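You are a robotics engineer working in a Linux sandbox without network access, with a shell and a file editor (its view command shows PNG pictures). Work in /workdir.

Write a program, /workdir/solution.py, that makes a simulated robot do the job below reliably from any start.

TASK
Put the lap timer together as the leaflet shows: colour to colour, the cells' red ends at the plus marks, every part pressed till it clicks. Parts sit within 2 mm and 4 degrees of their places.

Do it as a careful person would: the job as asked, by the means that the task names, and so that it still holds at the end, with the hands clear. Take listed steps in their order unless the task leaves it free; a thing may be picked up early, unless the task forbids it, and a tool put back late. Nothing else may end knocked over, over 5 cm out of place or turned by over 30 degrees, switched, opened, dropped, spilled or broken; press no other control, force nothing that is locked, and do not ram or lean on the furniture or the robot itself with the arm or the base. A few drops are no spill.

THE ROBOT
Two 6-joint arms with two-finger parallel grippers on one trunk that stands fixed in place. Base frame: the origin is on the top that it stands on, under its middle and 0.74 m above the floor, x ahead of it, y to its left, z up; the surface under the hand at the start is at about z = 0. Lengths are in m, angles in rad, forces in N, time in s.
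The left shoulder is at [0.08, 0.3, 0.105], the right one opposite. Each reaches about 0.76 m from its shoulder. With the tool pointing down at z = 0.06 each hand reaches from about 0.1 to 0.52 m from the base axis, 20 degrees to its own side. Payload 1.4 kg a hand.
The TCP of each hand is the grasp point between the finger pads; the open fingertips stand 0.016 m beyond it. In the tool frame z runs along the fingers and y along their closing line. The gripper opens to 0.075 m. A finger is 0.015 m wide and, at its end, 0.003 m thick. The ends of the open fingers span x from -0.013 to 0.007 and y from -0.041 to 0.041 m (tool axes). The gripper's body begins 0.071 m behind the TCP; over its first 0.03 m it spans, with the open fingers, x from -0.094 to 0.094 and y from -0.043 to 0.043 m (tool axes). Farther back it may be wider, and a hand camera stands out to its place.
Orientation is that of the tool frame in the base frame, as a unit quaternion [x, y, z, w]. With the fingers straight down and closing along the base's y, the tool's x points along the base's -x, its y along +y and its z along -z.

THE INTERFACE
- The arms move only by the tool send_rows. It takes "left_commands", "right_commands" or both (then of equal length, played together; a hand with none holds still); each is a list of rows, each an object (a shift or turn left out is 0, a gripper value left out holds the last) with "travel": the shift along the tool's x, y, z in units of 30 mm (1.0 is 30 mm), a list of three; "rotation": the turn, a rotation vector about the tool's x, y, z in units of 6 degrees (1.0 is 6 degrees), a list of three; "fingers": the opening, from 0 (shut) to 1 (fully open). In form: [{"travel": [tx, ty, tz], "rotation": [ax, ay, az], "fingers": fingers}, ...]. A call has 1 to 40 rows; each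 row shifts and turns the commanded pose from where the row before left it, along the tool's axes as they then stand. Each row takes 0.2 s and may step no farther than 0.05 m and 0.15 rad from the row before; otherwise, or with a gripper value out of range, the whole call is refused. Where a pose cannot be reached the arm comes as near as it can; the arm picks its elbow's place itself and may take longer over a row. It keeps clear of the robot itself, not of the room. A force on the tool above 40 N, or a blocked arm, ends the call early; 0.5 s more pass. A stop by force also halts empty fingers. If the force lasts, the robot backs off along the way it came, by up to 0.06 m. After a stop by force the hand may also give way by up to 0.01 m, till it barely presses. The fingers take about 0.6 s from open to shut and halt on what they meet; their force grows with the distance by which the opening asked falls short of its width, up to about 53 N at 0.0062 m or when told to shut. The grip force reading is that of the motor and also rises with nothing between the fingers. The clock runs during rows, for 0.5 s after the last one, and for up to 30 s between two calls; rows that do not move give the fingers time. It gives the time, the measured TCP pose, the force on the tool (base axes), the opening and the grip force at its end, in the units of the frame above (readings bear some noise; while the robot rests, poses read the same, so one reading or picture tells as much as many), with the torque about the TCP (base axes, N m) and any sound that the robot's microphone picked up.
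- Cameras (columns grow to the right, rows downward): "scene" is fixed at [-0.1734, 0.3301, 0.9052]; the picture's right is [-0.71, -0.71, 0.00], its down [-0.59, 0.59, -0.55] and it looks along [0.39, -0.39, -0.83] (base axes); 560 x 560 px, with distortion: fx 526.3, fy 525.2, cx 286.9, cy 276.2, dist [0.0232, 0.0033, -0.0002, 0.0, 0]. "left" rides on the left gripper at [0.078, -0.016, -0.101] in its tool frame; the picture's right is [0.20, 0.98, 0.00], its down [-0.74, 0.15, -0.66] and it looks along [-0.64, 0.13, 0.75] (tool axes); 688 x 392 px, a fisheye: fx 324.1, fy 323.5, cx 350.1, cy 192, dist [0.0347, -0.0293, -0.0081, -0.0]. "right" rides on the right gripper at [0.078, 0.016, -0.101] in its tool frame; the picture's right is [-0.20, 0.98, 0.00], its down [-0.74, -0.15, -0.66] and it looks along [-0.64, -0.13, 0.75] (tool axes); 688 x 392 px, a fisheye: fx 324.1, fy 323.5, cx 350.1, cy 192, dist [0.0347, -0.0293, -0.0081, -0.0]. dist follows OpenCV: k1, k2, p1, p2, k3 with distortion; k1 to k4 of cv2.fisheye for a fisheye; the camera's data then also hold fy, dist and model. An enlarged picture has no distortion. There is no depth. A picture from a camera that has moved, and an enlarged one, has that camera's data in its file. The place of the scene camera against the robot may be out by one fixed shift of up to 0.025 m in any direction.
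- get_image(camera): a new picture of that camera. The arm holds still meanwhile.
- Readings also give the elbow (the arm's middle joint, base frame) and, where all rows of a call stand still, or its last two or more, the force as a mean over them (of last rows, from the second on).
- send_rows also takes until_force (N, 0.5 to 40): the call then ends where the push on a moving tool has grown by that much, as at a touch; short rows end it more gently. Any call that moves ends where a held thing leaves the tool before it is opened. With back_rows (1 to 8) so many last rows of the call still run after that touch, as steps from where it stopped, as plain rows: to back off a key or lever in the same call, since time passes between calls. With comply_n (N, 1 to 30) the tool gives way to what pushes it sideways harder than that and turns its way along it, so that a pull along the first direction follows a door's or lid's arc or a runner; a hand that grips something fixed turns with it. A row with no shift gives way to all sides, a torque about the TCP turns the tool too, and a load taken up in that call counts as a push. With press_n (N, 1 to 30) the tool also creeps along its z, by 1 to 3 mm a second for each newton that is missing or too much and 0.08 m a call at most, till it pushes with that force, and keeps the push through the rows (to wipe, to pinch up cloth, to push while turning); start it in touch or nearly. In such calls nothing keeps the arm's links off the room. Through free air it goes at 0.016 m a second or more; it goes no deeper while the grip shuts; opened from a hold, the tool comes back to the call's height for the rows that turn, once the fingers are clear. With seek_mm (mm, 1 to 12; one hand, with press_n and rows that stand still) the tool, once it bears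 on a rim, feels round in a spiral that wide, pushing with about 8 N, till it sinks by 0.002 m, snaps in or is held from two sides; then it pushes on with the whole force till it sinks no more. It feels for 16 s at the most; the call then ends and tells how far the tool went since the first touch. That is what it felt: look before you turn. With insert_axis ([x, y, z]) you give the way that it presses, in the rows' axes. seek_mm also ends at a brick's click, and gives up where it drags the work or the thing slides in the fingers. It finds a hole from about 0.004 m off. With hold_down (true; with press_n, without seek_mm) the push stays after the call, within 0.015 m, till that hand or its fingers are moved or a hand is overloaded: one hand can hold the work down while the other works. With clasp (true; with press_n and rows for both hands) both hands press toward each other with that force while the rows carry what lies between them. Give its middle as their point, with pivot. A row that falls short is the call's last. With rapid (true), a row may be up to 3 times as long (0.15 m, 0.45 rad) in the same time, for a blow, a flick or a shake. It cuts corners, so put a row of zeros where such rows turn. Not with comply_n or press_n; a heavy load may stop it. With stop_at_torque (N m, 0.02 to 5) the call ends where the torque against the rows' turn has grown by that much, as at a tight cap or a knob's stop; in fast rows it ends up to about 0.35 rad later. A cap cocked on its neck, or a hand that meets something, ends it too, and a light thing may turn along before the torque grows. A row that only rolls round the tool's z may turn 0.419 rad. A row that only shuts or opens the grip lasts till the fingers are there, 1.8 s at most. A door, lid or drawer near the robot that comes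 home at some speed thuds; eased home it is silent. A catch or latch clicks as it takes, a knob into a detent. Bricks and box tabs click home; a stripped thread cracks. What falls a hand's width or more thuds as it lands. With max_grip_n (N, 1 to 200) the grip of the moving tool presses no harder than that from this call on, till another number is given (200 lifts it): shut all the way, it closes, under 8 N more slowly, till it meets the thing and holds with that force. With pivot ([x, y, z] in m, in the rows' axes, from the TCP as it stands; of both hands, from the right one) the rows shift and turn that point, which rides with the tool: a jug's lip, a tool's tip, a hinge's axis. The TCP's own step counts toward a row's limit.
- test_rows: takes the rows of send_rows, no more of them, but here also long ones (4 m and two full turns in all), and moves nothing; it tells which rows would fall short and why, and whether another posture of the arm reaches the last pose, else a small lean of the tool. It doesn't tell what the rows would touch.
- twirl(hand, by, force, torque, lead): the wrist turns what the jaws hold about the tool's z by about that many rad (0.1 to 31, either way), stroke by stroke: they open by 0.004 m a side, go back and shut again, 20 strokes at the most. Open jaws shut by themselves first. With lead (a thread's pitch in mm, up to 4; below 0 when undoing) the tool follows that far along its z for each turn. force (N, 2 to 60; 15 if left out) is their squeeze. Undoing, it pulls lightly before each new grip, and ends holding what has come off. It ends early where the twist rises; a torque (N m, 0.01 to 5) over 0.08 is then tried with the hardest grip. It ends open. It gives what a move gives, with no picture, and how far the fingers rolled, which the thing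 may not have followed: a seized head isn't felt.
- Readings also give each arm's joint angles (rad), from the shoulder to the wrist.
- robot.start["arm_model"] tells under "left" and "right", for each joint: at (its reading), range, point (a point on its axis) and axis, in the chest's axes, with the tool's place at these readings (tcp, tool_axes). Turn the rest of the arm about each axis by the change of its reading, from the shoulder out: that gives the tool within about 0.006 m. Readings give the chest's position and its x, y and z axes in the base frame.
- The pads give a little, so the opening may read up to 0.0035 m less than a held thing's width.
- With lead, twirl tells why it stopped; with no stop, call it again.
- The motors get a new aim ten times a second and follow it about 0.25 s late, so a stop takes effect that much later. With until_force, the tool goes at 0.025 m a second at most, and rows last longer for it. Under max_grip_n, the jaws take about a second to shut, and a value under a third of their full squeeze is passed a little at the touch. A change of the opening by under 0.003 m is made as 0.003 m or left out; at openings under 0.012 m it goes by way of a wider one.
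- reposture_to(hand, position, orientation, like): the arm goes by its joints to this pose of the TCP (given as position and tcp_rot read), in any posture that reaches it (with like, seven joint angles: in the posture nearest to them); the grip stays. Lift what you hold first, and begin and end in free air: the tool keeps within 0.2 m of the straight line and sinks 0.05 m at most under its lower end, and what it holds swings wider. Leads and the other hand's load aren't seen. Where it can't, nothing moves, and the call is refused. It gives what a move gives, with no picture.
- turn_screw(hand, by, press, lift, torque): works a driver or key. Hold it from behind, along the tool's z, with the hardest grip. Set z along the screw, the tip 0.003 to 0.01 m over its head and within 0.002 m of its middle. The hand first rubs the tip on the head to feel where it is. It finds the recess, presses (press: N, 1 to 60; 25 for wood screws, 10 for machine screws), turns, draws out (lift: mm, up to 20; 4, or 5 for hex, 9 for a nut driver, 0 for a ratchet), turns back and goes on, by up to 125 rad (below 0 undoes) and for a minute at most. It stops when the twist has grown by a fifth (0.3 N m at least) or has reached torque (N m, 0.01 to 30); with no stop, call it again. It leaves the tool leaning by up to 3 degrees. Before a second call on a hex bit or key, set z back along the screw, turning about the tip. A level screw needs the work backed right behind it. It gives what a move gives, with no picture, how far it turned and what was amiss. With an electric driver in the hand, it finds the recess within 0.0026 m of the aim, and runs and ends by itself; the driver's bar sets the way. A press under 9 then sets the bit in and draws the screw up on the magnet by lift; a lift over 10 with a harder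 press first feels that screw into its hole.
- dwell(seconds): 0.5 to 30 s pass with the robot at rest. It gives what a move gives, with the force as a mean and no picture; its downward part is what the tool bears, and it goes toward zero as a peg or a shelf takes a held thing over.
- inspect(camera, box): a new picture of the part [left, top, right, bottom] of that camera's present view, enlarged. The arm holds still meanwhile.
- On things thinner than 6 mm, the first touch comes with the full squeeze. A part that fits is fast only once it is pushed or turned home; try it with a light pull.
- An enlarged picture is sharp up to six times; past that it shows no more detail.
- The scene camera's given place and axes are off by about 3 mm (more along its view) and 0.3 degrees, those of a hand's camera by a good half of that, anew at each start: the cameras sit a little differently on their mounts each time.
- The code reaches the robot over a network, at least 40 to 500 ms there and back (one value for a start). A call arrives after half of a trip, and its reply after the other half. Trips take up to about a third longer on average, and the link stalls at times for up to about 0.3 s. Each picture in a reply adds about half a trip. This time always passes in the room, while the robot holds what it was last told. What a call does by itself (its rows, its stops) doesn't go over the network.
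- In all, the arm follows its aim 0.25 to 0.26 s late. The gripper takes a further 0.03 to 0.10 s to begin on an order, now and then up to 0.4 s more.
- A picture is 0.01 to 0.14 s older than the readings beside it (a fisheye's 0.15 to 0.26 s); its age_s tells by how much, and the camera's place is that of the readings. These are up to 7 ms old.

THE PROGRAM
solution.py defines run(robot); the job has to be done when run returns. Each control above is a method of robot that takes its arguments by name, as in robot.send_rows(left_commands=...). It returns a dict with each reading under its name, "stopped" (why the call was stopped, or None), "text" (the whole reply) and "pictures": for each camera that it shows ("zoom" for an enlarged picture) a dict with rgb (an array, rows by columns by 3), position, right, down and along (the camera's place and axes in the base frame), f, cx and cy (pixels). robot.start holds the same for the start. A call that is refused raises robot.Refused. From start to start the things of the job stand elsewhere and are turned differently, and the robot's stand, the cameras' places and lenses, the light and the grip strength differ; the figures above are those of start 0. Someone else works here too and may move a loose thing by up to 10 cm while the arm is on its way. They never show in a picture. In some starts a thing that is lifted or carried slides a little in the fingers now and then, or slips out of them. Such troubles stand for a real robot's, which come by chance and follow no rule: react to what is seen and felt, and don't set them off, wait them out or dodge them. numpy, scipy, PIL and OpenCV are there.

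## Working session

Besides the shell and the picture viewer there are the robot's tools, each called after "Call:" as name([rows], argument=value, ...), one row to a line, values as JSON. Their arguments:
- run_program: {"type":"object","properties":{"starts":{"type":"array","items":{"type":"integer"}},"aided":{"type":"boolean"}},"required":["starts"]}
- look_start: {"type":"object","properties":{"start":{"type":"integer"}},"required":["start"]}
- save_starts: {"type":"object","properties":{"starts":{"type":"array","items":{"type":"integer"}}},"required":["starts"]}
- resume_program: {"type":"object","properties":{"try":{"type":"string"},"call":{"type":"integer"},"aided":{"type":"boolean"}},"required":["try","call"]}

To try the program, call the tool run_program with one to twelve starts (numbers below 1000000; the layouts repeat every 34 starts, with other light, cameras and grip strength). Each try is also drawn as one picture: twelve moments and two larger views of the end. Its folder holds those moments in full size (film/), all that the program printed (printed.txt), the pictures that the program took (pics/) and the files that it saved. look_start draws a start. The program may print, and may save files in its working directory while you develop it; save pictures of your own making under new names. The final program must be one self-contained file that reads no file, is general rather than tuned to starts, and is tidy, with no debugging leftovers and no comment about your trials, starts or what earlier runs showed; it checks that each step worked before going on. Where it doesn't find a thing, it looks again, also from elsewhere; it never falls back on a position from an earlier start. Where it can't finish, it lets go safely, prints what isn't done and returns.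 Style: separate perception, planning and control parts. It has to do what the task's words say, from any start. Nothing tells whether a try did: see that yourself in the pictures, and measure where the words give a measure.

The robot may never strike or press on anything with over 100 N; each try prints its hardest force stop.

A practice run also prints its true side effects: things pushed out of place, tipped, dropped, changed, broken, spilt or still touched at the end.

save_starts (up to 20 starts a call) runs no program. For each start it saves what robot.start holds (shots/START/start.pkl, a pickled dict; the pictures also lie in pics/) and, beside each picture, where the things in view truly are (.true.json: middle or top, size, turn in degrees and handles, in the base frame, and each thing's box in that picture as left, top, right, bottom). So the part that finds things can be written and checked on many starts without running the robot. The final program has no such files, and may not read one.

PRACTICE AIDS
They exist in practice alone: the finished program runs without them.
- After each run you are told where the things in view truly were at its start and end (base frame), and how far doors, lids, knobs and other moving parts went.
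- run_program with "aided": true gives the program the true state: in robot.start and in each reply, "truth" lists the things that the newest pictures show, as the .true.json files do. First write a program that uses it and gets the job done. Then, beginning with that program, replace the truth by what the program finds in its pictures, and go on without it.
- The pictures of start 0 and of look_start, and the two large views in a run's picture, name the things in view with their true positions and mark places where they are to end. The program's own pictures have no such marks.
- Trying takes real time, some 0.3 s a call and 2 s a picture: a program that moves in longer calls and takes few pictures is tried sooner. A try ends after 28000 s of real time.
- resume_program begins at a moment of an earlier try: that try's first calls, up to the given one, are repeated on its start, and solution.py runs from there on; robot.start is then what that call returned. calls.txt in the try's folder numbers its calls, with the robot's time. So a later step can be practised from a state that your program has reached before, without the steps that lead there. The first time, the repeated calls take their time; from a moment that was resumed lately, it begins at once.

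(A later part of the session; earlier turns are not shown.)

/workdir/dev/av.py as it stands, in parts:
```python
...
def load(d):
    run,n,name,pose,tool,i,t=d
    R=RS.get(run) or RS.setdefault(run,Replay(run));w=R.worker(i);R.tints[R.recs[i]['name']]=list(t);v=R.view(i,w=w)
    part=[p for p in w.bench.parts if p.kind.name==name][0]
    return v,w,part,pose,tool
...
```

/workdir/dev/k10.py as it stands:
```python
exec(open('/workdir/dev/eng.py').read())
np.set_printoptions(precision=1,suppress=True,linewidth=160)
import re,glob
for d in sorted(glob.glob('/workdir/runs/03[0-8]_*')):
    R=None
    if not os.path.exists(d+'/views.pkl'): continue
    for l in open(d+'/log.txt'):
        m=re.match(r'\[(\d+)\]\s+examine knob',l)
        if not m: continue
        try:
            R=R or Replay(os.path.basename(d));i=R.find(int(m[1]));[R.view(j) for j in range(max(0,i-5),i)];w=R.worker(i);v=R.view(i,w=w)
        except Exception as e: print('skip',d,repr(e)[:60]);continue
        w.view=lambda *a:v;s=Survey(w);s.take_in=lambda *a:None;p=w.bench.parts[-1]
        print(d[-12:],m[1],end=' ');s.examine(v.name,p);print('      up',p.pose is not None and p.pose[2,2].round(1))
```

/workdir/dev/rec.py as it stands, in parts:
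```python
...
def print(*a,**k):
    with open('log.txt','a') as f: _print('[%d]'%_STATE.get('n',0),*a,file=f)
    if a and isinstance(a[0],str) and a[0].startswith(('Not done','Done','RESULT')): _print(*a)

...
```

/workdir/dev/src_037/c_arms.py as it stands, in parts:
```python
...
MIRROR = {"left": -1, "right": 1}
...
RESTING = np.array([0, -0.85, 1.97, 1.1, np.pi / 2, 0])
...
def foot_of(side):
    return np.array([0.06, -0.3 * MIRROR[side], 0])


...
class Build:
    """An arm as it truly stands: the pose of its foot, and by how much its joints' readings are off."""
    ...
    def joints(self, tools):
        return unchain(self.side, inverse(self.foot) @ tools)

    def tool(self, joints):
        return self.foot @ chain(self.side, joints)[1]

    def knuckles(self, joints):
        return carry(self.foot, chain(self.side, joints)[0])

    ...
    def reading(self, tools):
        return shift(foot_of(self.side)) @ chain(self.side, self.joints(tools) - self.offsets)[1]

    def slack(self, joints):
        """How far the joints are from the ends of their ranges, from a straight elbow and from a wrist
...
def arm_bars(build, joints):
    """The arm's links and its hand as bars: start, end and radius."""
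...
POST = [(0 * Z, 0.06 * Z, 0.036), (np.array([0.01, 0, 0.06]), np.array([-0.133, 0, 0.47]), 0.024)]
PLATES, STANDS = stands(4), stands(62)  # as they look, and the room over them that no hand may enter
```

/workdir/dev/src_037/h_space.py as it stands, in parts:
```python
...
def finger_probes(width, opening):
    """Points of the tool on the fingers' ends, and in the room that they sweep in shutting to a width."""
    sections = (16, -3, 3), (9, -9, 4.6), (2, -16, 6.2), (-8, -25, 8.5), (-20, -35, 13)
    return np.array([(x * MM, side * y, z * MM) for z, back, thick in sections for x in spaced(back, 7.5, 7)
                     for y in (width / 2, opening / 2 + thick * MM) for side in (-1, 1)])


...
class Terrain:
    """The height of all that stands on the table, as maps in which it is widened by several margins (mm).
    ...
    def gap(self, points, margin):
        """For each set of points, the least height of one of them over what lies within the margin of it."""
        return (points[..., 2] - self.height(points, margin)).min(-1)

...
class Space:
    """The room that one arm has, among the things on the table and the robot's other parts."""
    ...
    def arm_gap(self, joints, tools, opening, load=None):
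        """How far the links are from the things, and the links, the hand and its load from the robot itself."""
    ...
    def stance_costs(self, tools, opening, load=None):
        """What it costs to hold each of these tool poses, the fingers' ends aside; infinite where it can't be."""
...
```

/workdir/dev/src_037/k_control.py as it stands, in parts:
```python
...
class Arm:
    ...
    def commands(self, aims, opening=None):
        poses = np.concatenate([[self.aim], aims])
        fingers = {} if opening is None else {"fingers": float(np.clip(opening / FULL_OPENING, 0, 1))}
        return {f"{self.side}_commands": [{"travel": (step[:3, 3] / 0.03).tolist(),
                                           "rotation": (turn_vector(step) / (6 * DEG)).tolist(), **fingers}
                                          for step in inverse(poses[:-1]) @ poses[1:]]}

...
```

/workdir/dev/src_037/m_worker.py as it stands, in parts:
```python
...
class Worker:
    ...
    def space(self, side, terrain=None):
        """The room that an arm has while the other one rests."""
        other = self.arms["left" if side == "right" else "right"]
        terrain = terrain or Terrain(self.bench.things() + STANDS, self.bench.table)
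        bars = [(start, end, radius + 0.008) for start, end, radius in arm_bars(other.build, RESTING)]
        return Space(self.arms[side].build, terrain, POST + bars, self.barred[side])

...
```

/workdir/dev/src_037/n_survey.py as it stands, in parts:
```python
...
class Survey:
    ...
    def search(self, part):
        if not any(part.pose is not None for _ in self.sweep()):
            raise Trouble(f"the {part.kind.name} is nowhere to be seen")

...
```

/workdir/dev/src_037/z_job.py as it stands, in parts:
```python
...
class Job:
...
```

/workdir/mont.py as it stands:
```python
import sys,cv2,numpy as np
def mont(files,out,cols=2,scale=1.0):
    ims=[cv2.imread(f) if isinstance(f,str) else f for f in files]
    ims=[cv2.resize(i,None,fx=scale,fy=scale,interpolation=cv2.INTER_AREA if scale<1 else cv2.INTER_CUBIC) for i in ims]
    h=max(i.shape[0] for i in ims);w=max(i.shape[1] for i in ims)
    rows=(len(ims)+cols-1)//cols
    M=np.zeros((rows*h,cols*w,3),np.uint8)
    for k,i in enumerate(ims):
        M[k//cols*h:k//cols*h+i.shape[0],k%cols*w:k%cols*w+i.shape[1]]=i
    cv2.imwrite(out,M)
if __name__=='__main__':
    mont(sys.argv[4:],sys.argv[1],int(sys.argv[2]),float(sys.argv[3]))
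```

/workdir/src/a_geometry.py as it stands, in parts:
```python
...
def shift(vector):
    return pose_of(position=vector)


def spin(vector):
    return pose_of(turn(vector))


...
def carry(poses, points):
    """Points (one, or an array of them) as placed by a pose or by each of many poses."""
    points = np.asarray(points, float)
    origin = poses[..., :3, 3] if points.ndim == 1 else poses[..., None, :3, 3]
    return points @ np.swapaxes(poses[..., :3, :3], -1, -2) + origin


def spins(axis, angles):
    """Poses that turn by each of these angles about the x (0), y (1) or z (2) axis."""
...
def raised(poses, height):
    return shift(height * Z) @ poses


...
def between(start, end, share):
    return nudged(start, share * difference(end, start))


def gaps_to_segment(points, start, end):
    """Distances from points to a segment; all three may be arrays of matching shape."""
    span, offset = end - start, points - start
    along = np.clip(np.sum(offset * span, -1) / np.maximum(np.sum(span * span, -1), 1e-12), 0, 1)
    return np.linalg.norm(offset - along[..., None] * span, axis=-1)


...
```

View /workdir/v/m1.png

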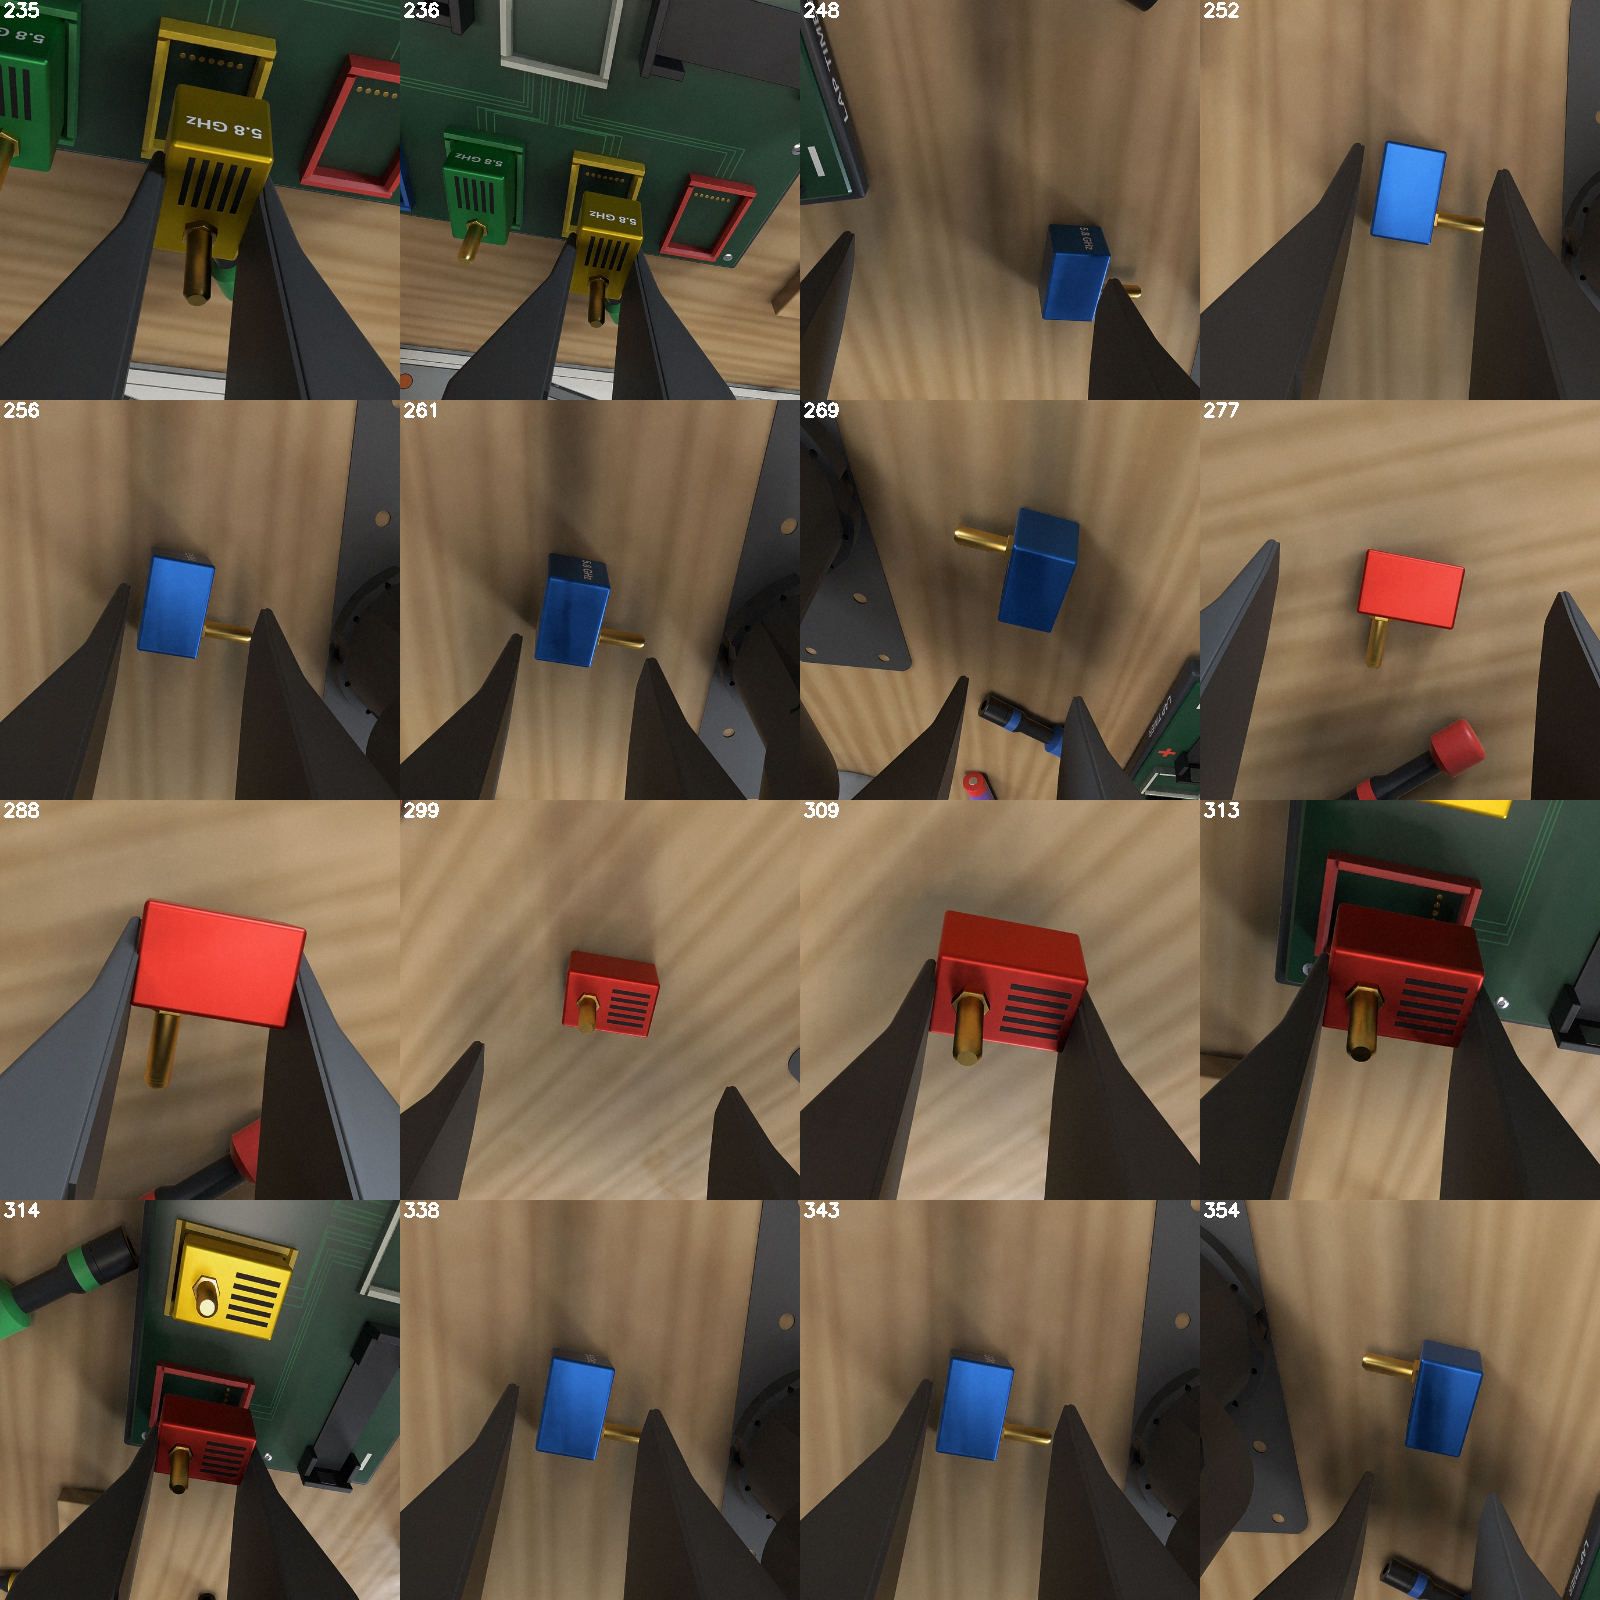

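```bash
cd /workdir; sed -i "s#runs/03\[0-8\]_\*#runs/038_*#" dev/k10.py; for v in "0.6 3.4" "0.72 3.4" "0.85 3.4"; do set -- $v; sed -i "s/\"hollow\": (0, 999, -1.0, 2.0, -1.0, [0-9.]*)/\"hollow\": (0, 999, -1.0, 2.0, -1.0, $1)/" src/a_geometry.py; sed -i "s/rod(\"hollow\", [0-9.]*,/rod(\"hollow\", $2,/" src/b_things.py; echo $v; python dev/k10.py | grep exam | cut -c1-90; done
```

```text
0.6 3.4
038_start189 776    examine knob [549, 548, 544, 269, 267, 230, 224, 457, 265] q0.95 f0.96
038_start194 800    examine knob [552, 554, 393, 367, 389, 319, 293, 448, 309] q0.96 f0.99
038_start194 817    examine knob [247, 414, 466, 460, 232, 234, 219, 547, 573] q0.97 f0.99
038_start194 884    examine knob [559, 557, 560, 576, 320, 319, 296, 558, 575] q0.96 f0.98
038_start194 948    examine knob [561, 564, 561, 590, 333, 326, 293, 559, 592] q0.98 f0.97
038_start194 1011    examine knob [553, 554, 542, 565, 301, 326, 284, 554, 575] q0.96 f0.9
0.72 3.4
038_start189 776    examine knob [549, 548, 544, 269, 248, 267, 240, 457, 272] q0.95 f0.96
038_start194 800    examine knob [552, 554, 393, 367, 389, 297, 319, 471, 322] q0.96 f0.99
038_start194 817    examine knob [247, 414, 466, 460, 232, 234, 219, 547, 574] q0.97 f0.99
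038_start194 884    examine knob [559, 557, 560, 590, 320, 319, 296, 558, 588] q0.96 f0.98
038_start194 948    examine knob [561, 564, 561, 608, 333, 326, 293, 559, 612] q0.98 f0.97
038_start194 1011    examine knob [553, 554, 542, 579, 301, 326, 284, 554, 585] q0.96 f0.9
0.85 3.4
038_start189 776    examine knob [549, 548, 544, 269, 238, 267, 234, 470, 265] q0.95 f0.96
038_start194 800    examine knob [552, 554, 393, 354, 367, 324, 389, 498, 337] q0.96 f0.99
038_start194 817    examine knob [247, 414, 566, 460, 232, 234, 219, 541, 545] q0.98 f0.99
038_start194 884    examine knob [559, 557, 560, 607, 320, 319, 296, 558, 580] q0.96 f0.98
038_start194 948    examine knob [561, 564, 561, 615, 333, 326, 293, 559, 609] q0.98 f0.97
038_start194 1011    examine knob [553, 554, 542, 596, 301, 326, 284, 553, 603] q0.96 f0.9
```

```bash
cd /workdir; sed -i "s/\"hollow\": (0, 999, -1.0, 2.0, -1.0, [0-9.]*)/\"hollow\": (0, 999, -1.0, 2.0, -1.0, 0.8)/" src/a_geometry.py; sed -i "s/rod(\"hollow\", [0-9.]*,/rod(\"hollow\", 3.3,/" src/b_things.py; cat build.py; ls dev src; cat src/f_calibration.py src/g_bench.py; cat dev/xj.py | head -60
```

```text
import sys,glob
s='\n\n\n'.join(open(f).read().strip('\n') for f in sorted(glob.glob('/workdir/src/[a-z]_*.py')))+'\n'
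if not sys.argv[1:]: s=''.join(l for l in s.splitlines(True) if not l.endswith('#D\n'))
for extra in sys.argv[1:]: s+='\n\n'+open(f'/workdir/dev/{extra}.py').read()
open('/workdir/solution.py','w').write(s);compile(s,'solution.py','exec');print(len(s.splitlines()),'lines')
dev:
__pycache__
ad.py
aer.pkl
av.py
bshapes.py
c1.py
cal.pkl
ckl.py
clean_037.py
ed.py
eng.py
f1.py
f2.py
f3.py
f4.py
f5.py
f6.py
f7.py
f8.py
g1.py
geo.py
k1.py
k10.py
k2.py
k3.py
k4.pkl
k4.py
k5.py
k6.py
k7.py
k8.py
k9.py
l1.py
l2.py
l3.py
lay.py
lg.sh
lib0.py
m1.py
opts.py
p1.py
p2.py
parts.pkl
pc.py
pd.py
prods.py
pshapes.py
pv.py
r1.py
rec.py
rm.py
s1.py
s2.py
s3.py
s4.py
s5.py
seek_test.py
sh.py
snd.sh
src_024
src_031
src_032
src_037
t1.py
t10.py
t2.py
t20.py
t21.py
t22.py
t23.py
t24.py
t25.py
t26.py
t3.py
t4.py
t5.py
t6.py
t7.py
t8.py
t9.py
t_self.py
t_self2.py
util.py
v8.py
w1.py
w2.py
x12.py
x13.py
x_common.py
xj.py
xs.py

src:
a_geometry.py
b_things.py
c_arms.py
d_vision.py
e_finding.py
f_calibration.py
g_bench.py
h_space.py
i_routes.py
k_control.py
m_worker.py
n_survey.py
p_handling.py
z_job.py


# ======================================================================================
# Perception: where the arms and the cameras truly are
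# ======================================================================================

def tool_reading(reply, side):
    return pose_of(Rotation.from_quat(reply[f"{side}_tcp_rot"]).as_matrix(), reply[f"{side}_position"])


class Rig:
    """The errors of the arms' readings and of the cameras' places, learnt from sightings of the timer's base."""

    ARM_SPREAD = np.r_[np.array([0.7, 0.7, 0.7, 4, 1.5, 2.5]) * DEG, [4 * MM] * 3, [0.5 * DEG] * 2,
                       [1.5 * MM] * 3, [0.25 * DEG] * 3]
    SPREAD = np.r_[ARM_SPREAD, ARM_SPREAD, 1, 1, 10]

    def __init__(self, start):
        self.homes = {side: tool_reading(start, side) for side in MIRROR}
        self.given_mounts = {side: inverse(self.homes[side]) @ camera_pose(start["pictures"][side]) for side in MIRROR}
        self.builds, self.mounts, self.sightings = {}, {}, []
        self.adopt(np.zeros(len(self.SPREAD)))

    def adopt(self, values):
        self.values = values
        for side, own in zip(MIRROR, values[:34].reshape(2, -1)):
            build = Build(side, pose_of(turn([*own[9:11], 0]), foot_of(side)), own[:6])
            build.foot[:3, 3] += (self.homes[side] - build.true_pose(self.homes[side]))[:3, 3] + own[6:9]
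            self.builds[side], self.mounts[side] = build, nudged(self.given_mounts[side], own[11:])
        self.base = flat_pose(*values[34:])

    def camera(self, name, given):
        """The true pose of a camera whose pose is given as this."""
        if name == "scene":
            return given
        return self.builds[name].true_pose(given @ inverse(self.given_mounts[name])) @ self.mounts[name]

    def learn(self, name, view, fit):
        """Take in one more sighting of the base, and explain all of them anew."""
        lever = fit.pose[:3, 3] - view.eye
        wobble = stiffness(0.6, 0.2, about=-0.6 * lever)
        weight = np.linalg.cholesky(np.linalg.inv(fit.covariance + np.linalg.inv(wobble))).T
        if not self.sightings:
            self.values[34:] = *fit.pose[:2, 3], heading(fit.pose[:3, 0])
        self.sightings.append((name, view.given, inverse(view.camera) @ fit.pose, weight))
        found = least_squares(self.misfits, self.values / self.SPREAD, loss="soft_l1", f_scale=2.5, max_nfev=12)
        self.adopt(found.x * self.SPREAD)

    def misfits(self, scaled):
        self.adopt(scaled * self.SPREAD)
        return np.concatenate([scaled] + [weight @ difference(self.camera(name, given) @ seen, self.base)
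                                          for name, given, seen, weight in self.sightings])

    def sighted(self, name):
        return sum(sighting[0] == name for sighting in self.sightings)


# ======================================================================================
# What is known of the work table
# ======================================================================================

class Bench:
    """The table's corners, what has been seen of it, and the poses of the base, the parts and the other things."""

    SPOTS = level_grid(np.arange(-0.3, 1, 0.01), np.arange(-1, 1, 0.01), 0)

    def __init__(self):
        self.steps = leaflet_steps()
        self.parts = [part for step in self.steps for part in step]
        self.table = np.array([[-0.05, -0.42], [0.49, 0.42]])  # at first just the room that the hands start in
        self.wood = np.zeros(self.SPOTS.shape[:2], bool)
        self.doubt = np.ones(self.SPOTS.shape[:2], np.float32)  # how likely a missing part is to lie there
        self.base = None
        self.fixtures = {}

    def things(self, *left_out):
        """Shapes and poses of all that stands on the table, but for the parts or shapes named."""
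        things = [(part.kind.shape, part.pose) for part in self.parts
                  if part.pose is not None and part.state != "held" and part not in left_out]
        return things + [(shape, pose) for shape, pose in [(BASE, self.base), *self.fixtures.items()]
                         if pose is not None and shape not in left_out]

    def mounted(self):
        return [part for part in self.parts if part.state in ("placed", "seated")]

    def timer_face(self):
        """The shape that the timer is known by, the base or else the lid over it, and its pose in the timer."""
        return next(((LID.shape, part.seat) for part in self.mounted() if part.kind is LID), (BASE, np.eye(4)))

    def move_timer(self, pose):
        self.base = flat_pose(*pose[:2, 3], heading(pose[:3, 0]))
        for part in self.mounted():
            part.pose = self.base @ part.seat

    def on_table(self, points, margin=0.0):
        return np.all((points[..., :2] > self.table[0] + margin) & (points[..., :2] < self.table[1] - margin), -1)

    def measure_table(self, view):
        """Widen the table to the wood that a view shows."""
        self.wood |= view.sample((view.mask("wood") > 0.5) & ~view.cover(view.blockers), view.project(self.SPOTS))
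        solid = cv2.morphologyEx(self.wood.astype(np.uint8), cv2.MORPH_OPEN, np.ones((5, 5)))
        count, labels, boxes, _ = cv2.connectedComponentsWithStats(cv2.dilate(solid, np.ones((3, 3))))
        if count > 1:
            spots = self.SPOTS[(labels == 1 + boxes[1:, 4].argmax()) & (solid > 0), :2]
            for axis in (0, 1):
                lines, counts = np.unique(spots[:, axis], return_counts=True)
                ends = lines[counts >= min(12, counts.max())][[0, -1]] + (0.01, -0.01)
                self.table[:, axis] = np.sort([*self.table[:, axis], *ends])[[0, -1]]

    def note_seen(self, view):
        """Lower the doubt where a view shows the table sharply, and well away from whatever is in its way."""
        clear = ~view.cover(view.blockers + [entry for entry in self.fixtures.items() if entry[0] is LEAFLET],
                            0.03 * view.f)
        pixels = view.project(self.SPOTS)
        self.doubt[view.sample(clear, pixels) & view.shows(pixels, 30) & (view.scale(self.SPOTS) > 1 / MM)] *= 0.15

    def suspect(self, point, radius, weight):
        self.doubt += weight * np.exp(-np.sum((self.SPOTS - point)[..., :2] ** 2, -1) / radius ** 2)

    def most_doubtful(self, tried):
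        """The point of the table within reach around which a missing part is most likely to lie."""
        reach = np.min([np.linalg.norm(self.SPOTS - foot_of(side), axis=-1) for side in MIRROR], axis=0)
        doubt = self.doubt * (self.on_table(self.SPOTS, 0.02) & (reach < 0.62))
        doubt *= Terrain(self.things() + STANDS, self.table).height(self.SPOTS, 0) < 0.045
        gain = cv2.GaussianBlur(doubt, (0, 0), 6) * np.sqrt(doubt)
        for point in tried:
            gain *= 1 - 0.8 * np.exp(-np.sum((self.SPOTS - point) ** 2, -1) / 0.07 ** 2)
        return self.SPOTS.reshape(-1, 3)[gain.argmax()]

    def missing(self):
        return [part for part in self.parts if part.pose is None]
_adv=Job.advance
def _advance(self,part):
    checkpoint(self,self.worker.link.robot);_STATE['tag']=part.kind.name+' '+part.state
    print('==',part.kind.name,part.state,'t %.0f cpu %.0f'%(self.worker.link.readings['time_s'],_time.process_time()))
    if STOP(self,part): raise KeyboardInterrupt
    return _adv(self,part)
Job.advance=_advance
_take_in=Survey.take_in
def _ti(self,view,*k):
    a=set(self.bench.missing());r=_take_in(self,view,*k);b=set(self.bench.missing())
    if a!=b: print('   found',[(p.kind.name,(carry(p.pose,p.kind.shape.middle)*1e3).round().tolist()) for p in a-b],'lost',[p.kind.name for p in b-a])
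    return r
Survey.take_in=_ti
STOP=lambda job,part: False
RESUME=None;PATCH=lambda job:None
if _os.path.exists('/workdir/dev/opts.py'): exec(open('/workdir/dev/opts.py').read())
def run(robot):
    import traceback
    try:
        if RESUME: job=restore(RESUME,robot);PATCH(job)
        else:
            save_start(robot);job=Job(robot);job.survey.begin()
        try: job.assemble()
        except Trouble as t: print('RESULT gave up',t)
        job.leave()
    except KeyboardInterrupt: pass
    except Exception: print('RESULT crash',traceback.format_exc()[-1500:])
    print('RESULT',[p.kind.name for p in job.bench.parts if p.state!='seated'],'troubles',sum(p.troubles for p in job.bench.parts),'cpu %.0f'%_time.process_time())
```

```bash
cd /workdir; cat dev/t_self.py dev/t_self2.py | head -120; ls dev/*.pkl runs/*/self*.pkl 2>/dev/null | head; grep -l "fall short" runs/*/log.txt | wc -l; grep -h "fall short" runs/03*/log.txt | cut -c1-260 | sed 's/^\[[0-9]*\]//' | sed 's/[0-9][0-9.]*/N/g' | sort | uniq -c | sort -rn | head
```

```text
from eng import *
import re
D=pickle.load(open('/workdir/runs/010_start9/self.pkl','rb'))
print(D[0][:3],D[0][3] if isinstance(D[0][3],str) else D[0][3]['text'][:300])
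B={s:Build(s,shift(foot_of(s)),np.zeros(6)) for s in MIRROR}
home=np.array([0,.436,1.26,1.44,1.57,0])
t=time.time();ter=Terrain([],np.array([[-1,-1.],[1,1]]));print(time.time()-t)
rows=[]
for h,q0,q,r in D:
    txt=r if isinstance(r,str) else r['text']
    o='left' if h=='right' else 'right'
    sp=Space(B[h],ter,[POST,(np.zeros(3),.06*Z,.04)]+arm_bars(B[o],home))
    J=np.array([q0+(q-q0)*i/12 for i in range(1,13)]);T=B[h].tool(J)
    m=re.search(r'fall short: row (\d+)[^(]*\(([^)]*)',txt);k=int(m.group(1))-1 if m else 12
    ter.maps[50][:]=-1
    g=sp.arm_gap(J,T)
    for i in range(min(k+1,12)): rows.append((g[i],i==k,m.group(2)[:60] if i==k else '',J[i],T[i][:3,3],h))
bad=sorted([r for r in rows if r[1]],key=lambda r:-r[0]);good=sorted([r for r in rows if not r[1]],key=lambda r:r[0])
print(len(bad),len(good))
for r in bad[:25]: print('BAD',round(r[0]*1e3),r[2],r[3],r[4],r[5])
for r in good[:15]: print('OK',round(r[0]*1e3),r[3],r[4],r[5])
print(np.histogram([r[0]*1e3 for r in good],[-99,-40,-30,-20,-10,0,10,20,30])[0],np.histogram([r[0]*1e3 for r in bad],[-99,-40,-30,-20,-10,0,10,20,30])[0])
from eng import *
import re
from scipy.optimize import minimize
D=pickle.load(open('/workdir/runs/010_start9/self.pkl','rb'))
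B={s:Build(s,shift(foot_of(s)),np.zeros(6)) for s in MIRROR}
home=np.array([0,.436,1.26,1.44,1.57,0])
K=[];TT=[];Yy=[];SG=[]
for h,q0,q,txt in D:
    txt=txt if isinstance(txt,str) else txt["text"]
    J=np.array([q0+(q-q0)*i/12 for i in range(1,13)]);T=B[h].tool(J);kn=B[h].knuckles(J)
    m=re.search(r'fall short: row (\d+)[^(]*\(([^)]*)',txt);k=int(m.group(1))-1 if m else 12
    for i in range(max(0,k-4),min(k+1,12)): K.append(kn[i]);TT.append(T[i]);Yy.append(i==k);SG.append(MIRROR[h])
K=np.array(K);TT=np.array(TT);Yy=np.array(Yy);SG=np.array(SG)
balls=np.array([(0,30,5),(0,-30,5),(-15,35,-25),(-15,-35,-25),(89,16,-112),(45,0,-112),(-78,40,-72),(-78,-40,-72),(-5,40,-72),(-5,-40,-72),(-44,0,-110)])*MM
H=np.array([carry(T,balls*[1,s,1]) for T,s in zip(TT,SG)])
own=np.array([[.06,-.3*s,0] for s in SG])[:,None];oth=own*[1,-1,1]
names=['col','upper','fore','post','foot','ocol','plate','oplate']
def box(P,c):
    d=np.maximum(np.abs(P-c)-[.037,.102,.004],0);return np.linalg.norm(d,axis=-1)
Dm=np.stack([gaps_to_segment(H,own,K[:,:1]),gaps_to_segment(H,K[:,:1],K[:,1:2]),gaps_to_segment(H,K[:,1:2],K[:,2:3]),gaps_to_segment(H,POST[0],POST[1]),gaps_to_segment(H,0*Z,.06*Z),gaps_to_segment(H,oth,oth+.105*Z),box(H,own),box(H,oth)],-1)*1e3
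gi=[0,0,1,1,2,3,4,4,5,5,6]
p0=np.array([15,20,24,18,25,25,42, 45,40,35,25,40,45,0,0.])
def gap(p): return (Dm-p[:7][gi][None,:,None]-p[7:][None,None]).reshape(len(H),-1)
def loss(p):
    g=gap(p).min(1);z=np.where(Yy,g,-g)/4
    return np.sum(np.minimum(np.logaddexp(0,z),2+.1*z.clip(0)))+np.sum(((p-p0)/12)**2)/2
r=minimize(loss,p0,method='Powell');p=r.x;print(loss(p0),r.fun,p.round())
G=gap(p);g=G.min(1);w=G.argmin(1)
print(np.histogram(g[~Yy],[-99,-20,-10,-5,0,5,10,20,30])[0],np.histogram(g[Yy],[-99,-20,-10,-5,0,5,10,20,30,99])[0])
from collections import Counter
print(Counter((int(gi[i//8]),names[i%8]) for i in w[Yy]))
for i in np.flatnonzero(Yy&(g>5)): print(round(g[i]),gi[w[i]//8],names[w[i]%8],TT[i][:3,3],TT[i][:3,0],TT[i][:3,2],SG[i])
dev/aer.pkl
dev/cal.pkl
dev/k4.pkl
dev/parts.pkl
runs/010_start9/self.pkl
runs/021_start0/self.pkl
runs/021_start1/self.pkl
runs/021_start2/self.pkl
19
      4     test_rows: left hand would fall short: row N (row N: the arm would meet the robot's body; short by N m and N rad; no clear posture reaches the last pose from here; it does with the tool turned by [-N
      3     test_rows: right hand would fall short: row N (row N: the arm would meet the robot's body; short by N m and N rad; no clear posture reaches the last pose from here; it does with the tool turned by [-N
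      2     test_rows: left hand would fall short: row N, N (row N: the arm would meet the robot's body; short by N m and N rad; no clear posture reaches the last pose from here; it does with the tool turned by [-
      1     test_rows: right hand would fall short: row N (row N: the arm would meet the robot's body; short by N m and N rad; no clear posture reaches the last pose from here; it does with the tool turned by [N
      1     test_rows: right hand would fall short: row N (row N: the arm would meet the robot's body; short by N m and N rad; another posture of the arm reaches the last pose)
      1     test_rows: left hand would fall short: row N, N (row N: the arm would meet the robot's body; short by N m and N rad; no clear posture reaches the last pose from here; it does with the tool turned by [N
      1     test_rows: left hand would fall short: row N (row N: the arm would meet the robot's body; short by N m and N rad; no clear posture reaches the last pose from here; it does with the tool turned by [N,
```

```bash
cd /workdir; cat > dev/xp.py <<'E'
def run(robot):
    import pickle,re
    job=Job(robot);w=job.worker;rng=np.random.default_rng(1);out=[]
    ter=Terrain([],np.array([[-1,-1.],[1,1]]))
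    for side in ('left','right'):
        arm=w.arms[side];sp=w.space(side,ter);b=arm.build;n=0
        while n<(330 if side=='left' else 120):
            r=rng.uniform(.06,.15);a=rng.uniform(-1.7,1.7);tilt=rng.uniform(0,1.1);az=rng.uniform(0,6.28)
            T=shift(foot_of(side)+[r*np.cos(a),r*np.sin(a),rng.uniform(.004,.025)])@spin(tilt*np.array([np.cos(az),np.sin(az),0]))@spin(np.pi*X)@spin(rng.uniform(0,6.28)*Z)
            if abs(T[2,1])>.45: continue
            far=shift([.13*np.cos(a),.13*np.sin(a),.07])@T
            P=np.array([between(far,raised(T,.06),s) for s in np.linspace(0,1,6)]+[raised(T,h) for h in np.arange(.05,-.001,-.01)])
            J=b.joints(P)
            if b.slack(J).min()<.02: continue
            g=sp.arm_gap(J,P,.05)
            if not(-.02<g[-1]<.03) or g[5]<-.01: continue
            J=np.vstack([np.linspace(arm.joints(),J[0],13)[1:-1],J]);op=rng.choice([.03,.05])
            try: txt=robot.test_rows(**arm.commands(b.reading(b.tool(J)),op))['text']
            except robot.Refused as e: print('refused',e);n+=1;continue
            out.append((side,J,op,txt));n+=1
    pickle.dump(out,open('self2.pkl','wb'));print(len(out),sum('fall short' in o[3] for o in out))
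E
python build.py xp
```

```text
2705 lines
```

Call:
run_program(starts=[0], aided=true)

```text
start 0: the program ran to its end; ended at 49 s after 450 calls; force stops 0; side effects: none; picture: runs/039_start0/film.png
truly, at the start (base frame, m): red receiver middle [0.162, 0.184, 0.011], turned 129.0 degrees; yellow receiver middle [0.422, -0.129, 0.011], turned -66.0 degrees; green receiver middle [0.554, 0.158, 0.011], turned -6.0 degrees; blue receiver middle [0.295, 0.12, 0.011], turned 123.0 degrees; purple cell middle [0.093, -0.426, 0.009], turned -158.0 degrees; purple cell middle [0.228, -0.362, 0.013], turned -104.0 degrees; processor module middle [0.189, -0.567, 0.014], turned 135.0 degrees; grey timer lid middle [0.361, -0.532, 0.024], turned 25.0 degrees; red stub aerial middle [0.462, -0.088, 0.008], turned 90.0 degrees; yellow stub aerial middle [0.136, 0.253, 0.008], turned -143.0 degrees; green stub aerial middle [0.436, 0.071, 0.014], turned -43.0 degrees; blue stub aerial middle [0.204, 0.037, 0.008], turned 44.0 degrees; orange menu knob middle [0.117, -0.149, 0.008], turned 117.0 degrees; timer base middle [0.3, -0.17, 0.016], turned -90.0 degrees; peg block middle [0.384, 0.101, 0.011], turned -84.0 degrees; cell rest middle [0.203, -0.356, 0.004], turned -104.0 degrees
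truly, at the end (base frame, m): red receiver middle [0.162, 0.184, 0.011], turned 129.0 degrees; yellow receiver middle [0.422, -0.129, 0.011], turned -66.0 degrees; green receiver middle [0.554, 0.158, 0.011], turned -6.0 degrees; blue receiver middle [0.295, 0.12, 0.011], turned 123.0 degrees; purple cell middle [0.093, -0.426, 0.009], turned -158.0 degrees; purple cell middle [0.228, -0.362, 0.013], turned -104.0 degrees; processor module middle [0.189, -0.567, 0.014], turned 135.0 degrees; grey timer lid middle [0.361, -0.532, 0.024], turned 25.0 degrees; red stub aerial middle [0.462, -0.088, 0.008], turned 90.0 degrees; yellow stub aerial middle [0.136, 0.253, 0.008], turned -143.0 degrees; green stub aerial middle [0.436, 0.071, 0.014], turned -43.0 degrees; blue stub aerial middle [0.204, 0.037, 0.008], turned 44.0 degrees; orange menu knob middle [0.117, -0.149, 0.008], turned 117.0 degrees; timer base middle [0.3, -0.17, 0.016], turned -90.0 degrees; peg block middle [0.384, 0.101, 0.011], turned -84.0 degrees; cell rest middle [0.203, -0.356, 0.004], turned -104.0 degrees
450 335
```

```bash
cd /workdir; cat > dev/t_self3.py <<'E'
exec(open('/workdir/dev/eng.py').read())
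import re
from collections import Counter
D=pickle.load(open('/workdir/runs/039_start0/self2.pkl','rb'))
B={s:Build(s,shift(foot_of(s)),np.zeros(6)) for s in MIRROR}
ter=Terrain([],np.array([[-1,-1.],[1,1]]));ter2=Terrain(STANDS,np.array([[-1,-1.],[1,1]]))
rows=[];why=Counter()
for h,J,op,txt in D:
    o='left' if h=='right' else 'right';bars=POST+[(a,b,r+.008) for a,b,r in arm_bars(B[o],RESTING)]
    sp=Space(B[h],ter,bars,[]);sp2=Space(B[h],ter2,bars,[])
    m=re.search(r'fall short: row (\d+)[^(]*\(([^;]*)',txt);k=int(m[1])-1 if m else len(J)
    if m: why[re.sub(r'\d+','N',m[2])]+=1
    T=B[h].tool(J);g=sp.arm_gap(J,T,op);c=sp2.stance_costs(T,op);fg=ter2.gap(carry(T,finger_probes(op,op)),0)
    for i in range(11,min(k+1,len(J))): rows.append(dict(h=h,q=J[i],T=T[i],op=op,bad=i==k,g=g[i],ok=np.isfinite(c[i]) and fg[i]>-.1*0-.02,i=i))
    if k<11: why['early']+=1
print(why);print(D[1][3][:600]);print(D[2][3][:600])
g=np.array([r['g'] for r in rows])*1e3;bad=np.array([r['bad'] for r in rows]);ok=np.array([r['ok'] for r in rows])
bins=[-99,-20,-10,-5,0,5,10,15,20,30,40,99]
print(bins);print(np.histogram(g[~bad],bins)[0]);print(np.histogram(g[bad],bins)[0]);print('model ok');print(np.histogram(g[~bad&ok],bins)[0]);print(np.histogram(g[bad&ok],bins)[0])
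pickle.dump(rows,open('/workdir/dev/self3.pkl','wb'))
for r in [r for r in rows if r['bad'] and r['ok']][:40]:
    f=r['T'][:3,3]-foot_of(r['h']);print(r['h'][0],r['op'],round(r['g']*1e3),r['q'].round(2),(f*1e3).round(),r['T'][:3,0].round(1),r['T'][:3,2].round(1))
E
python dev/t_self3.py
```

```text
Counter({"row N: the arm would meet the robot's body": 335, 'early': 6})
left hand would fall short: row 17, 18, 19, 20, 21, 22, 23 (row 17: the arm would meet the robot's body; short by 0.012 m and 0.0 rad; no clear posture reaches the last pose from here; it does with the tool turned by [-0.227, 0.122, 0.0] rad about the base axes)
left hand would fall short: row 21, 22, 23 (row 21: the arm would meet the robot's body; short by 0.006 m and 0.0 rad; no clear posture reaches the last pose from here; it does with the tool turned by [-0.157, 0.192, 0.07] rad about the base axes)
[-99, -20, -10, -5, 0, 5, 10, 15, 20, 30, 40, 99]
[   0    3   34   65  115  145  177  213  490  362 1693]
[ 7  6 42 46 53 46 36 27 46 19  1]
model ok
[   0    0    0    0  111  139  165  200  484  355 1682]
[ 0  0  0  0 48 40 34 22 41 18  1]
l 0.03 25 [-1.3  -0.61  2.45  1.15  1.56 -0.81] [  5. 132.  73.] [-0.9 -0.5 -0.1] [ 0.1  0.1 -1. ]
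l 0.03 4 [-0.24 -0.24  2.42  1.4   1.34  1.57] [112. -56.  66.] [ 0.3 -0.9  0.2] [-0.4 -0.3 -0.9]
l 0.03 22 [-1.61 -0.05  2.37  1.3   1.22  0.28] [65. 87. 65.] [ 0.3 -0.8  0.5] [ 0.4 -0.4 -0.8]
l 0.05 30 [-1.72 -0.44  2.38  1.19  1.58  0.84] [ 11. 136.  72.] [ 0.8 -0.6 -0. ] [-0.  0. -1.]
l 0.05 24 [ 0.74 -0.3   2.38  1.23  1.33 -0.8 ] [ 78. -83.  56.] [-0.1  1.  -0.1] [-0.3 -0.1 -1. ]
l 0.05 10 [ 0.7  -0.6   2.48  1.26  1.43 -1.65] [109. -67.  61.] [ 0.7  0.7 -0.1] [-0.1 -0.1 -1. ]
l 0.03 35 [-2.17  0.1   2.33  1.35  1.18  0.69] [ 21. 129.  67.] [ 0.8 -0.1  0.7] [ 0.6 -0.2 -0.7]
l 0.03 14 [-0.29 -0.34  2.37  1.34  1.41 -1.24] [101.  44.  64.] [-0.6  0.8 -0.1] [-0.2 -0.2 -1. ]
l 0.05 9 [-1.23 -0.5   2.42  1.22  1.57 -0.56] [ 13. 109.  69.] [-0.8 -0.6  0. ] [-0.  0. -1.]
l 0.03 0 [ 1.04 -0.03  2.42  1.09  2.02 -0.29] [128. -53.  39.] [-0.2  0.9  0.4] [ 0.2  0.5 -0.9]
l 0.03 23 [-1.55 -0.62  2.44  1.19  1.79  1.06] [  5. 129.  71.] [ 0.8 -0.5 -0.2] [-0.2  0.1 -1. ]
l 0.05 9 [-0.51 -0.35  2.4   1.35  1.76 -1.77] [ 74. 125.  70.] [-0.3  1.   0.1] [-0.3  0.  -1. ]
l 0.03 2 [-1.1  -0.67  2.43  1.37  1.56 -1.36] [  9. 111.  84.] [-1.   0.3 -0. ] [ 0.  0. -1.]
l 0.03 28 [ 1.13 -0.37  2.56  1.07  1.81 -1.09] [118. -69.  36.] [0.6 0.8 0.3] [ 0.2  0.2 -1. ]
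l 0.05 33 [-1.49 -0.18  2.31  1.23  1.45 -0.71] [  1. 127.  55.] [-0.7 -0.7  0.1] [ 0.1 -0.2 -1. ]
l 0.05 22 [ 0.52 -0.47  2.58  1.04  1.42  1.3 ] [  77. -122.   35.] [-0.7 -0.7  0.1] [-0.1 -0.1 -1. ]
l 0.03 8 [-0.54 -0.57  2.43  1.3   1.58 -1.02] [68. 87. 77.] [-0.9  0.5  0. ] [-0.  0. -1.]
l 0.05 7 [-1.46 -0.44  2.41  1.21  1.5   0.27] [ 35. 102.  67.] [ 0.2 -1.   0.1] [ 0.1 -0.  -1. ]
l 0.05 17 [-1.87  0.02  2.33  1.33  1.36  0.69] [ 32. 110.  59.] [ 0.8 -0.4  0.5] [ 0.3 -0.4 -0.8]
l 0.03 36 [-1.29 -0.18  2.32  1.26  1.78  0.57] [ 21. 112.  58.] [ 0.3 -1.   0.1] [-0.3 -0.2 -0.9]
l 0.03 1 [-1.18 -0.36  2.38  1.3   1.51  0.22] [51. 74. 72.] [-0.2 -1.   0.2] [-0.  -0.2 -1. ]
l 0.05 10 [ 0.06 -0.27  2.39  1.32  1.26 -1.32] [108. -17.  52.] [-0.3  0.9 -0.2] [-0.3 -0.3 -0.9]
l 0.03 12 [-0.79 -0.53  2.44  1.34  1.46 -1.86] [ 70. 105.  65.] [-0.5  0.9 -0.1] [ 0.  -0.1 -1. ]
l 0.05 6 [ 0.5  -0.39  2.58  0.94  1.56 -0.64] [117. -36.  15.] [-0.4  0.9 -0. ] [ 0. -0. -1.]
l 0.03 16 [ 1.74 -0.57  2.42  1.25  1.51 -0.95] [   6. -116.   73.] [ 0.9  0.4 -0.1] [-0.1 -0.  -1. ]
l 0.03 17 [-0.87 -0.71  2.49  1.27  1.73 -1.3 ] [ 18. 128.  81.] [-0.9  0.4  0.1] [-0.1  0.2 -1. ]
l 0.03 9 [-2.43 -0.32  2.42  1.29  1.06  0.14] [ -6. 120.  84.] [ 0.8 -0.5  0.3] [ 0.5  0.2 -0.8]
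l 0.05 21 [ 1.19 -0.43  2.4   1.24  1.24 -1.12] [  31. -121.   64.] [ 0.6  0.7 -0.3] [-0.3 -0.1 -0.9]
l 0.05 8 [-0.64 -0.61  2.48  1.18  1.57 -1.01] [ 73. 100.  65.] [-0.9  0.4 -0. ] [ 0.1  0.1 -1. ]
l 0.03 2 [-1.79 -0.64  2.43  1.29  1.64  0.65] [-6. 95. 77.] [ 0.8 -0.6 -0.1] [-0.1  0.  -1. ]
l 0.03 23 [-1.5  -0.38  2.38  1.24  1.56  0.62] [ 35. 108.  68.] [ 0.5 -0.8  0.1] [ 0.  -0.1 -1. ]
l 0.03 8 [ 0.58 -0.39  2.45  1.16  1.17 -0.82] [ 77. -93.  50.] [-0.2  0.9 -0.2] [-0.3 -0.3 -0.9]
l 0.03 38 [ 1.22 -0.3   2.31  1.23  1.29  0.34] [ -14. -137.   82.] [-0.6  0.8  0.2] [-0.3  0.  -1. ]
l 0.05 27 [-1.66 -0.47  2.41  1.17  1.46  0.81] [ 38. 133.  72.] [ 0.8 -0.6  0.1] [ 0.1  0.  -1. ]
l 0.05 2 [-0.83 -0.25  2.32  1.41  1.78  0.89] [61. 68. 75.] [ 0.1 -1.   0.1] [-0.4 -0.1 -0.9]
l 0.05 12 [-1.47 -0.57  2.42  1.26  1.59  1.3 ] [ 52. 119.  75.] [ 0.9 -0.4 -0. ] [-0.  0. -1.]
l 0.03 11 [0.12 0.05 2.38 1.4  1.2  0.52] [ 58. -89.  76.] [-0.6 -0.4  0.7] [-0.6 -0.3 -0.7]
l 0.03 3 [ 0.43 -0.32  2.41  1.42  1.33  1.65] [  58. -116.   75.] [-0.3 -0.9  0.2] [-0.4 -0.1 -0.9]
l 0.05 1 [ 0.61 -0.02  2.33  1.38  1.45  0.64] [ 40. -85.  66.] [-0.9 -0.1  0.5] [-0.5  0.2 -0.8]
l 0.05 17 [ 0.73 -0.63  2.53  1.09  1.42  1.05] [  55. -134.   64.] [-1.  -0.3  0.1] [ 0.  -0.2 -1. ]
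```

```bash
cd /workdir; cat > dev/t_self4.py <<'E'
exec(open('/workdir/dev/eng.py').read())
from scipy.optimize import minimize
rows=[r for r in pickle.load(open('/workdir/dev/self3.pkl','rb')) if r['g']<.05]
B={s:Build(s,shift(foot_of(s)),np.zeros(6)) for s in MIRROR}
# everything in the frame of the swung foot
K=np.array([B[r['h']].knuckles(r['q'])-foot_of(r['h']) for r in rows])*1e3;T=np.array([shift(-foot_of(r['h']))@r['T'] for r in rows]);T[:,:3,3]*=1e3
bad=np.array([r['bad'] for r in rows]);half=np.array([r['op'] for r in rows])*500;S=np.array([MIRROR[r['h']] for r in rows]);Q=np.array([r['q'] for r in rows])
def dists(P):  # P: n x b x 3 tool points
    H=np.einsum('nij,nbj->nbi',T[:,:3,:3],P)+T[:,None,:3,3]
    d=np.maximum(np.abs(H-[0,0,0])-[37,104,4],0)
    return np.stack([gaps_to_segment(H,np.zeros(3),K[:,:1]),gaps_to_segment(H,K[:,:1],K[:,1:2]),np.linalg.norm(d,axis=-1)],-1)
grid=np.array(list(itertools.product(range(-110,111,10),range(0,71,10),range(-200,21,10))),float)
P=lambda g:np.broadcast_to(np.concatenate([g,g*[1,-1,1]]),(len(T),2*len(g),3))
Dm=np.concatenate([dists(P(g)).reshape(len(T),2,len(g),3).min(1) for g in np.array_split(grid,20)],1).astype(np.float32)
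left=bad.copy();print(bad.sum(),(~bad).sum())
for it in range(10):
    thr=np.percentile(Dm[~bad],0.12,axis=0);hit=(Dm[left]<thr).sum(0)*(thr<110);i,k=np.unravel_index(hit.argmax(),hit.shape)
    print(grid[i],['col','upper','plate'][k],round(float(thr[i,k])),hit[i,k]);left[left]=Dm[left][:,i,k]>=thr[i,k]
print(left.sum())
E
time python dev/t_self4.py
```

```text
329 1995
[-10.  40. -40.] col 67 89
[-70.  10. -70.] col 103 24
[  0.  60. -60.] col 53 18
[  90.    0. -110.] upper 40 11
[-60.   0. -60.] plate 86 9
[-50.  20.  20.] plate 22 6
[ 10.  60. -40.] col 44 5
[ 20.  50. -10.] col 38 5
[ 80.  50. -40.] upper 7 5
[  90.    0. -100.] col 44 5
152
real	0m25.333s
user	0m23.571s
sys	0m1.901s
```

```bash
cd /workdir; cat > dev/t_self5.py <<'E'
exec(open('/workdir/dev/t_self4.py').read().split('grid=')[0])
g=np.array([r['g'] for r in rows])*1e3
import cv2
ims=[]
base=(g>8)
def sc(x,y,name):
    im=np.full((450,450,3),255,np.uint8);x0,x1,y0,y1=x[base].min(),x[base].max(),y[base].min(),y[base].max()
    for m,c in ((~bad&base,(200,160,60)),(bad&base,(0,0,255))):
        for a,b in zip(x[m],y[m]): cv2.circle(im,(int(20+410*(a-x0)/(x1-x0)),int(430-410*(b-y0)/(y1-y0))),2,c,-1)
    cv2.putText(im,f'{name} x {x0:.2f}..{x1:.2f} y {y0:.2f}..{y1:.2f}',(3,14),0,.42,(0,0,0),1);ims.append(im)
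sc(Q[:,2],Q[:,3],'q2 q3');sc(Q[:,1],Q[:,2]+Q[:,3],'q1 q2+q3');sc(Q[:,5]*S,Q[:,2]+.5*Q[:,3],'q5 q2+.5q3')
sw=spins(2,-S*Q[:,0])[:,:3,:3]
def loc(p): return np.einsum('nij,nj->ni',sw,np.einsum('nij,j->ni',T[:,:3,:3],np.array(p,float))+T[:,:3,3])
for p in [(0,0,0),(-44,0,-72),(-44,0,-120)]:
    L=loc(p);sc(L[:,0],L[:,2],f'{p} x z')
for p in [(-44,0,-72),(0,0,-40)]:
    L=loc(p);sc(L[:,0],L[:,1],f'{p} x y')
sc(Q[:,5]*S,loc((-44,0,-72))[:,0],'q5 bodyx')
cv2.imwrite('/workdir/v/sc.png',np.vstack([np.hstack(ims[i:i+3]) for i in (0,3,6)]))
E
python dev/t_self5.py
```

```text
(no output)
```

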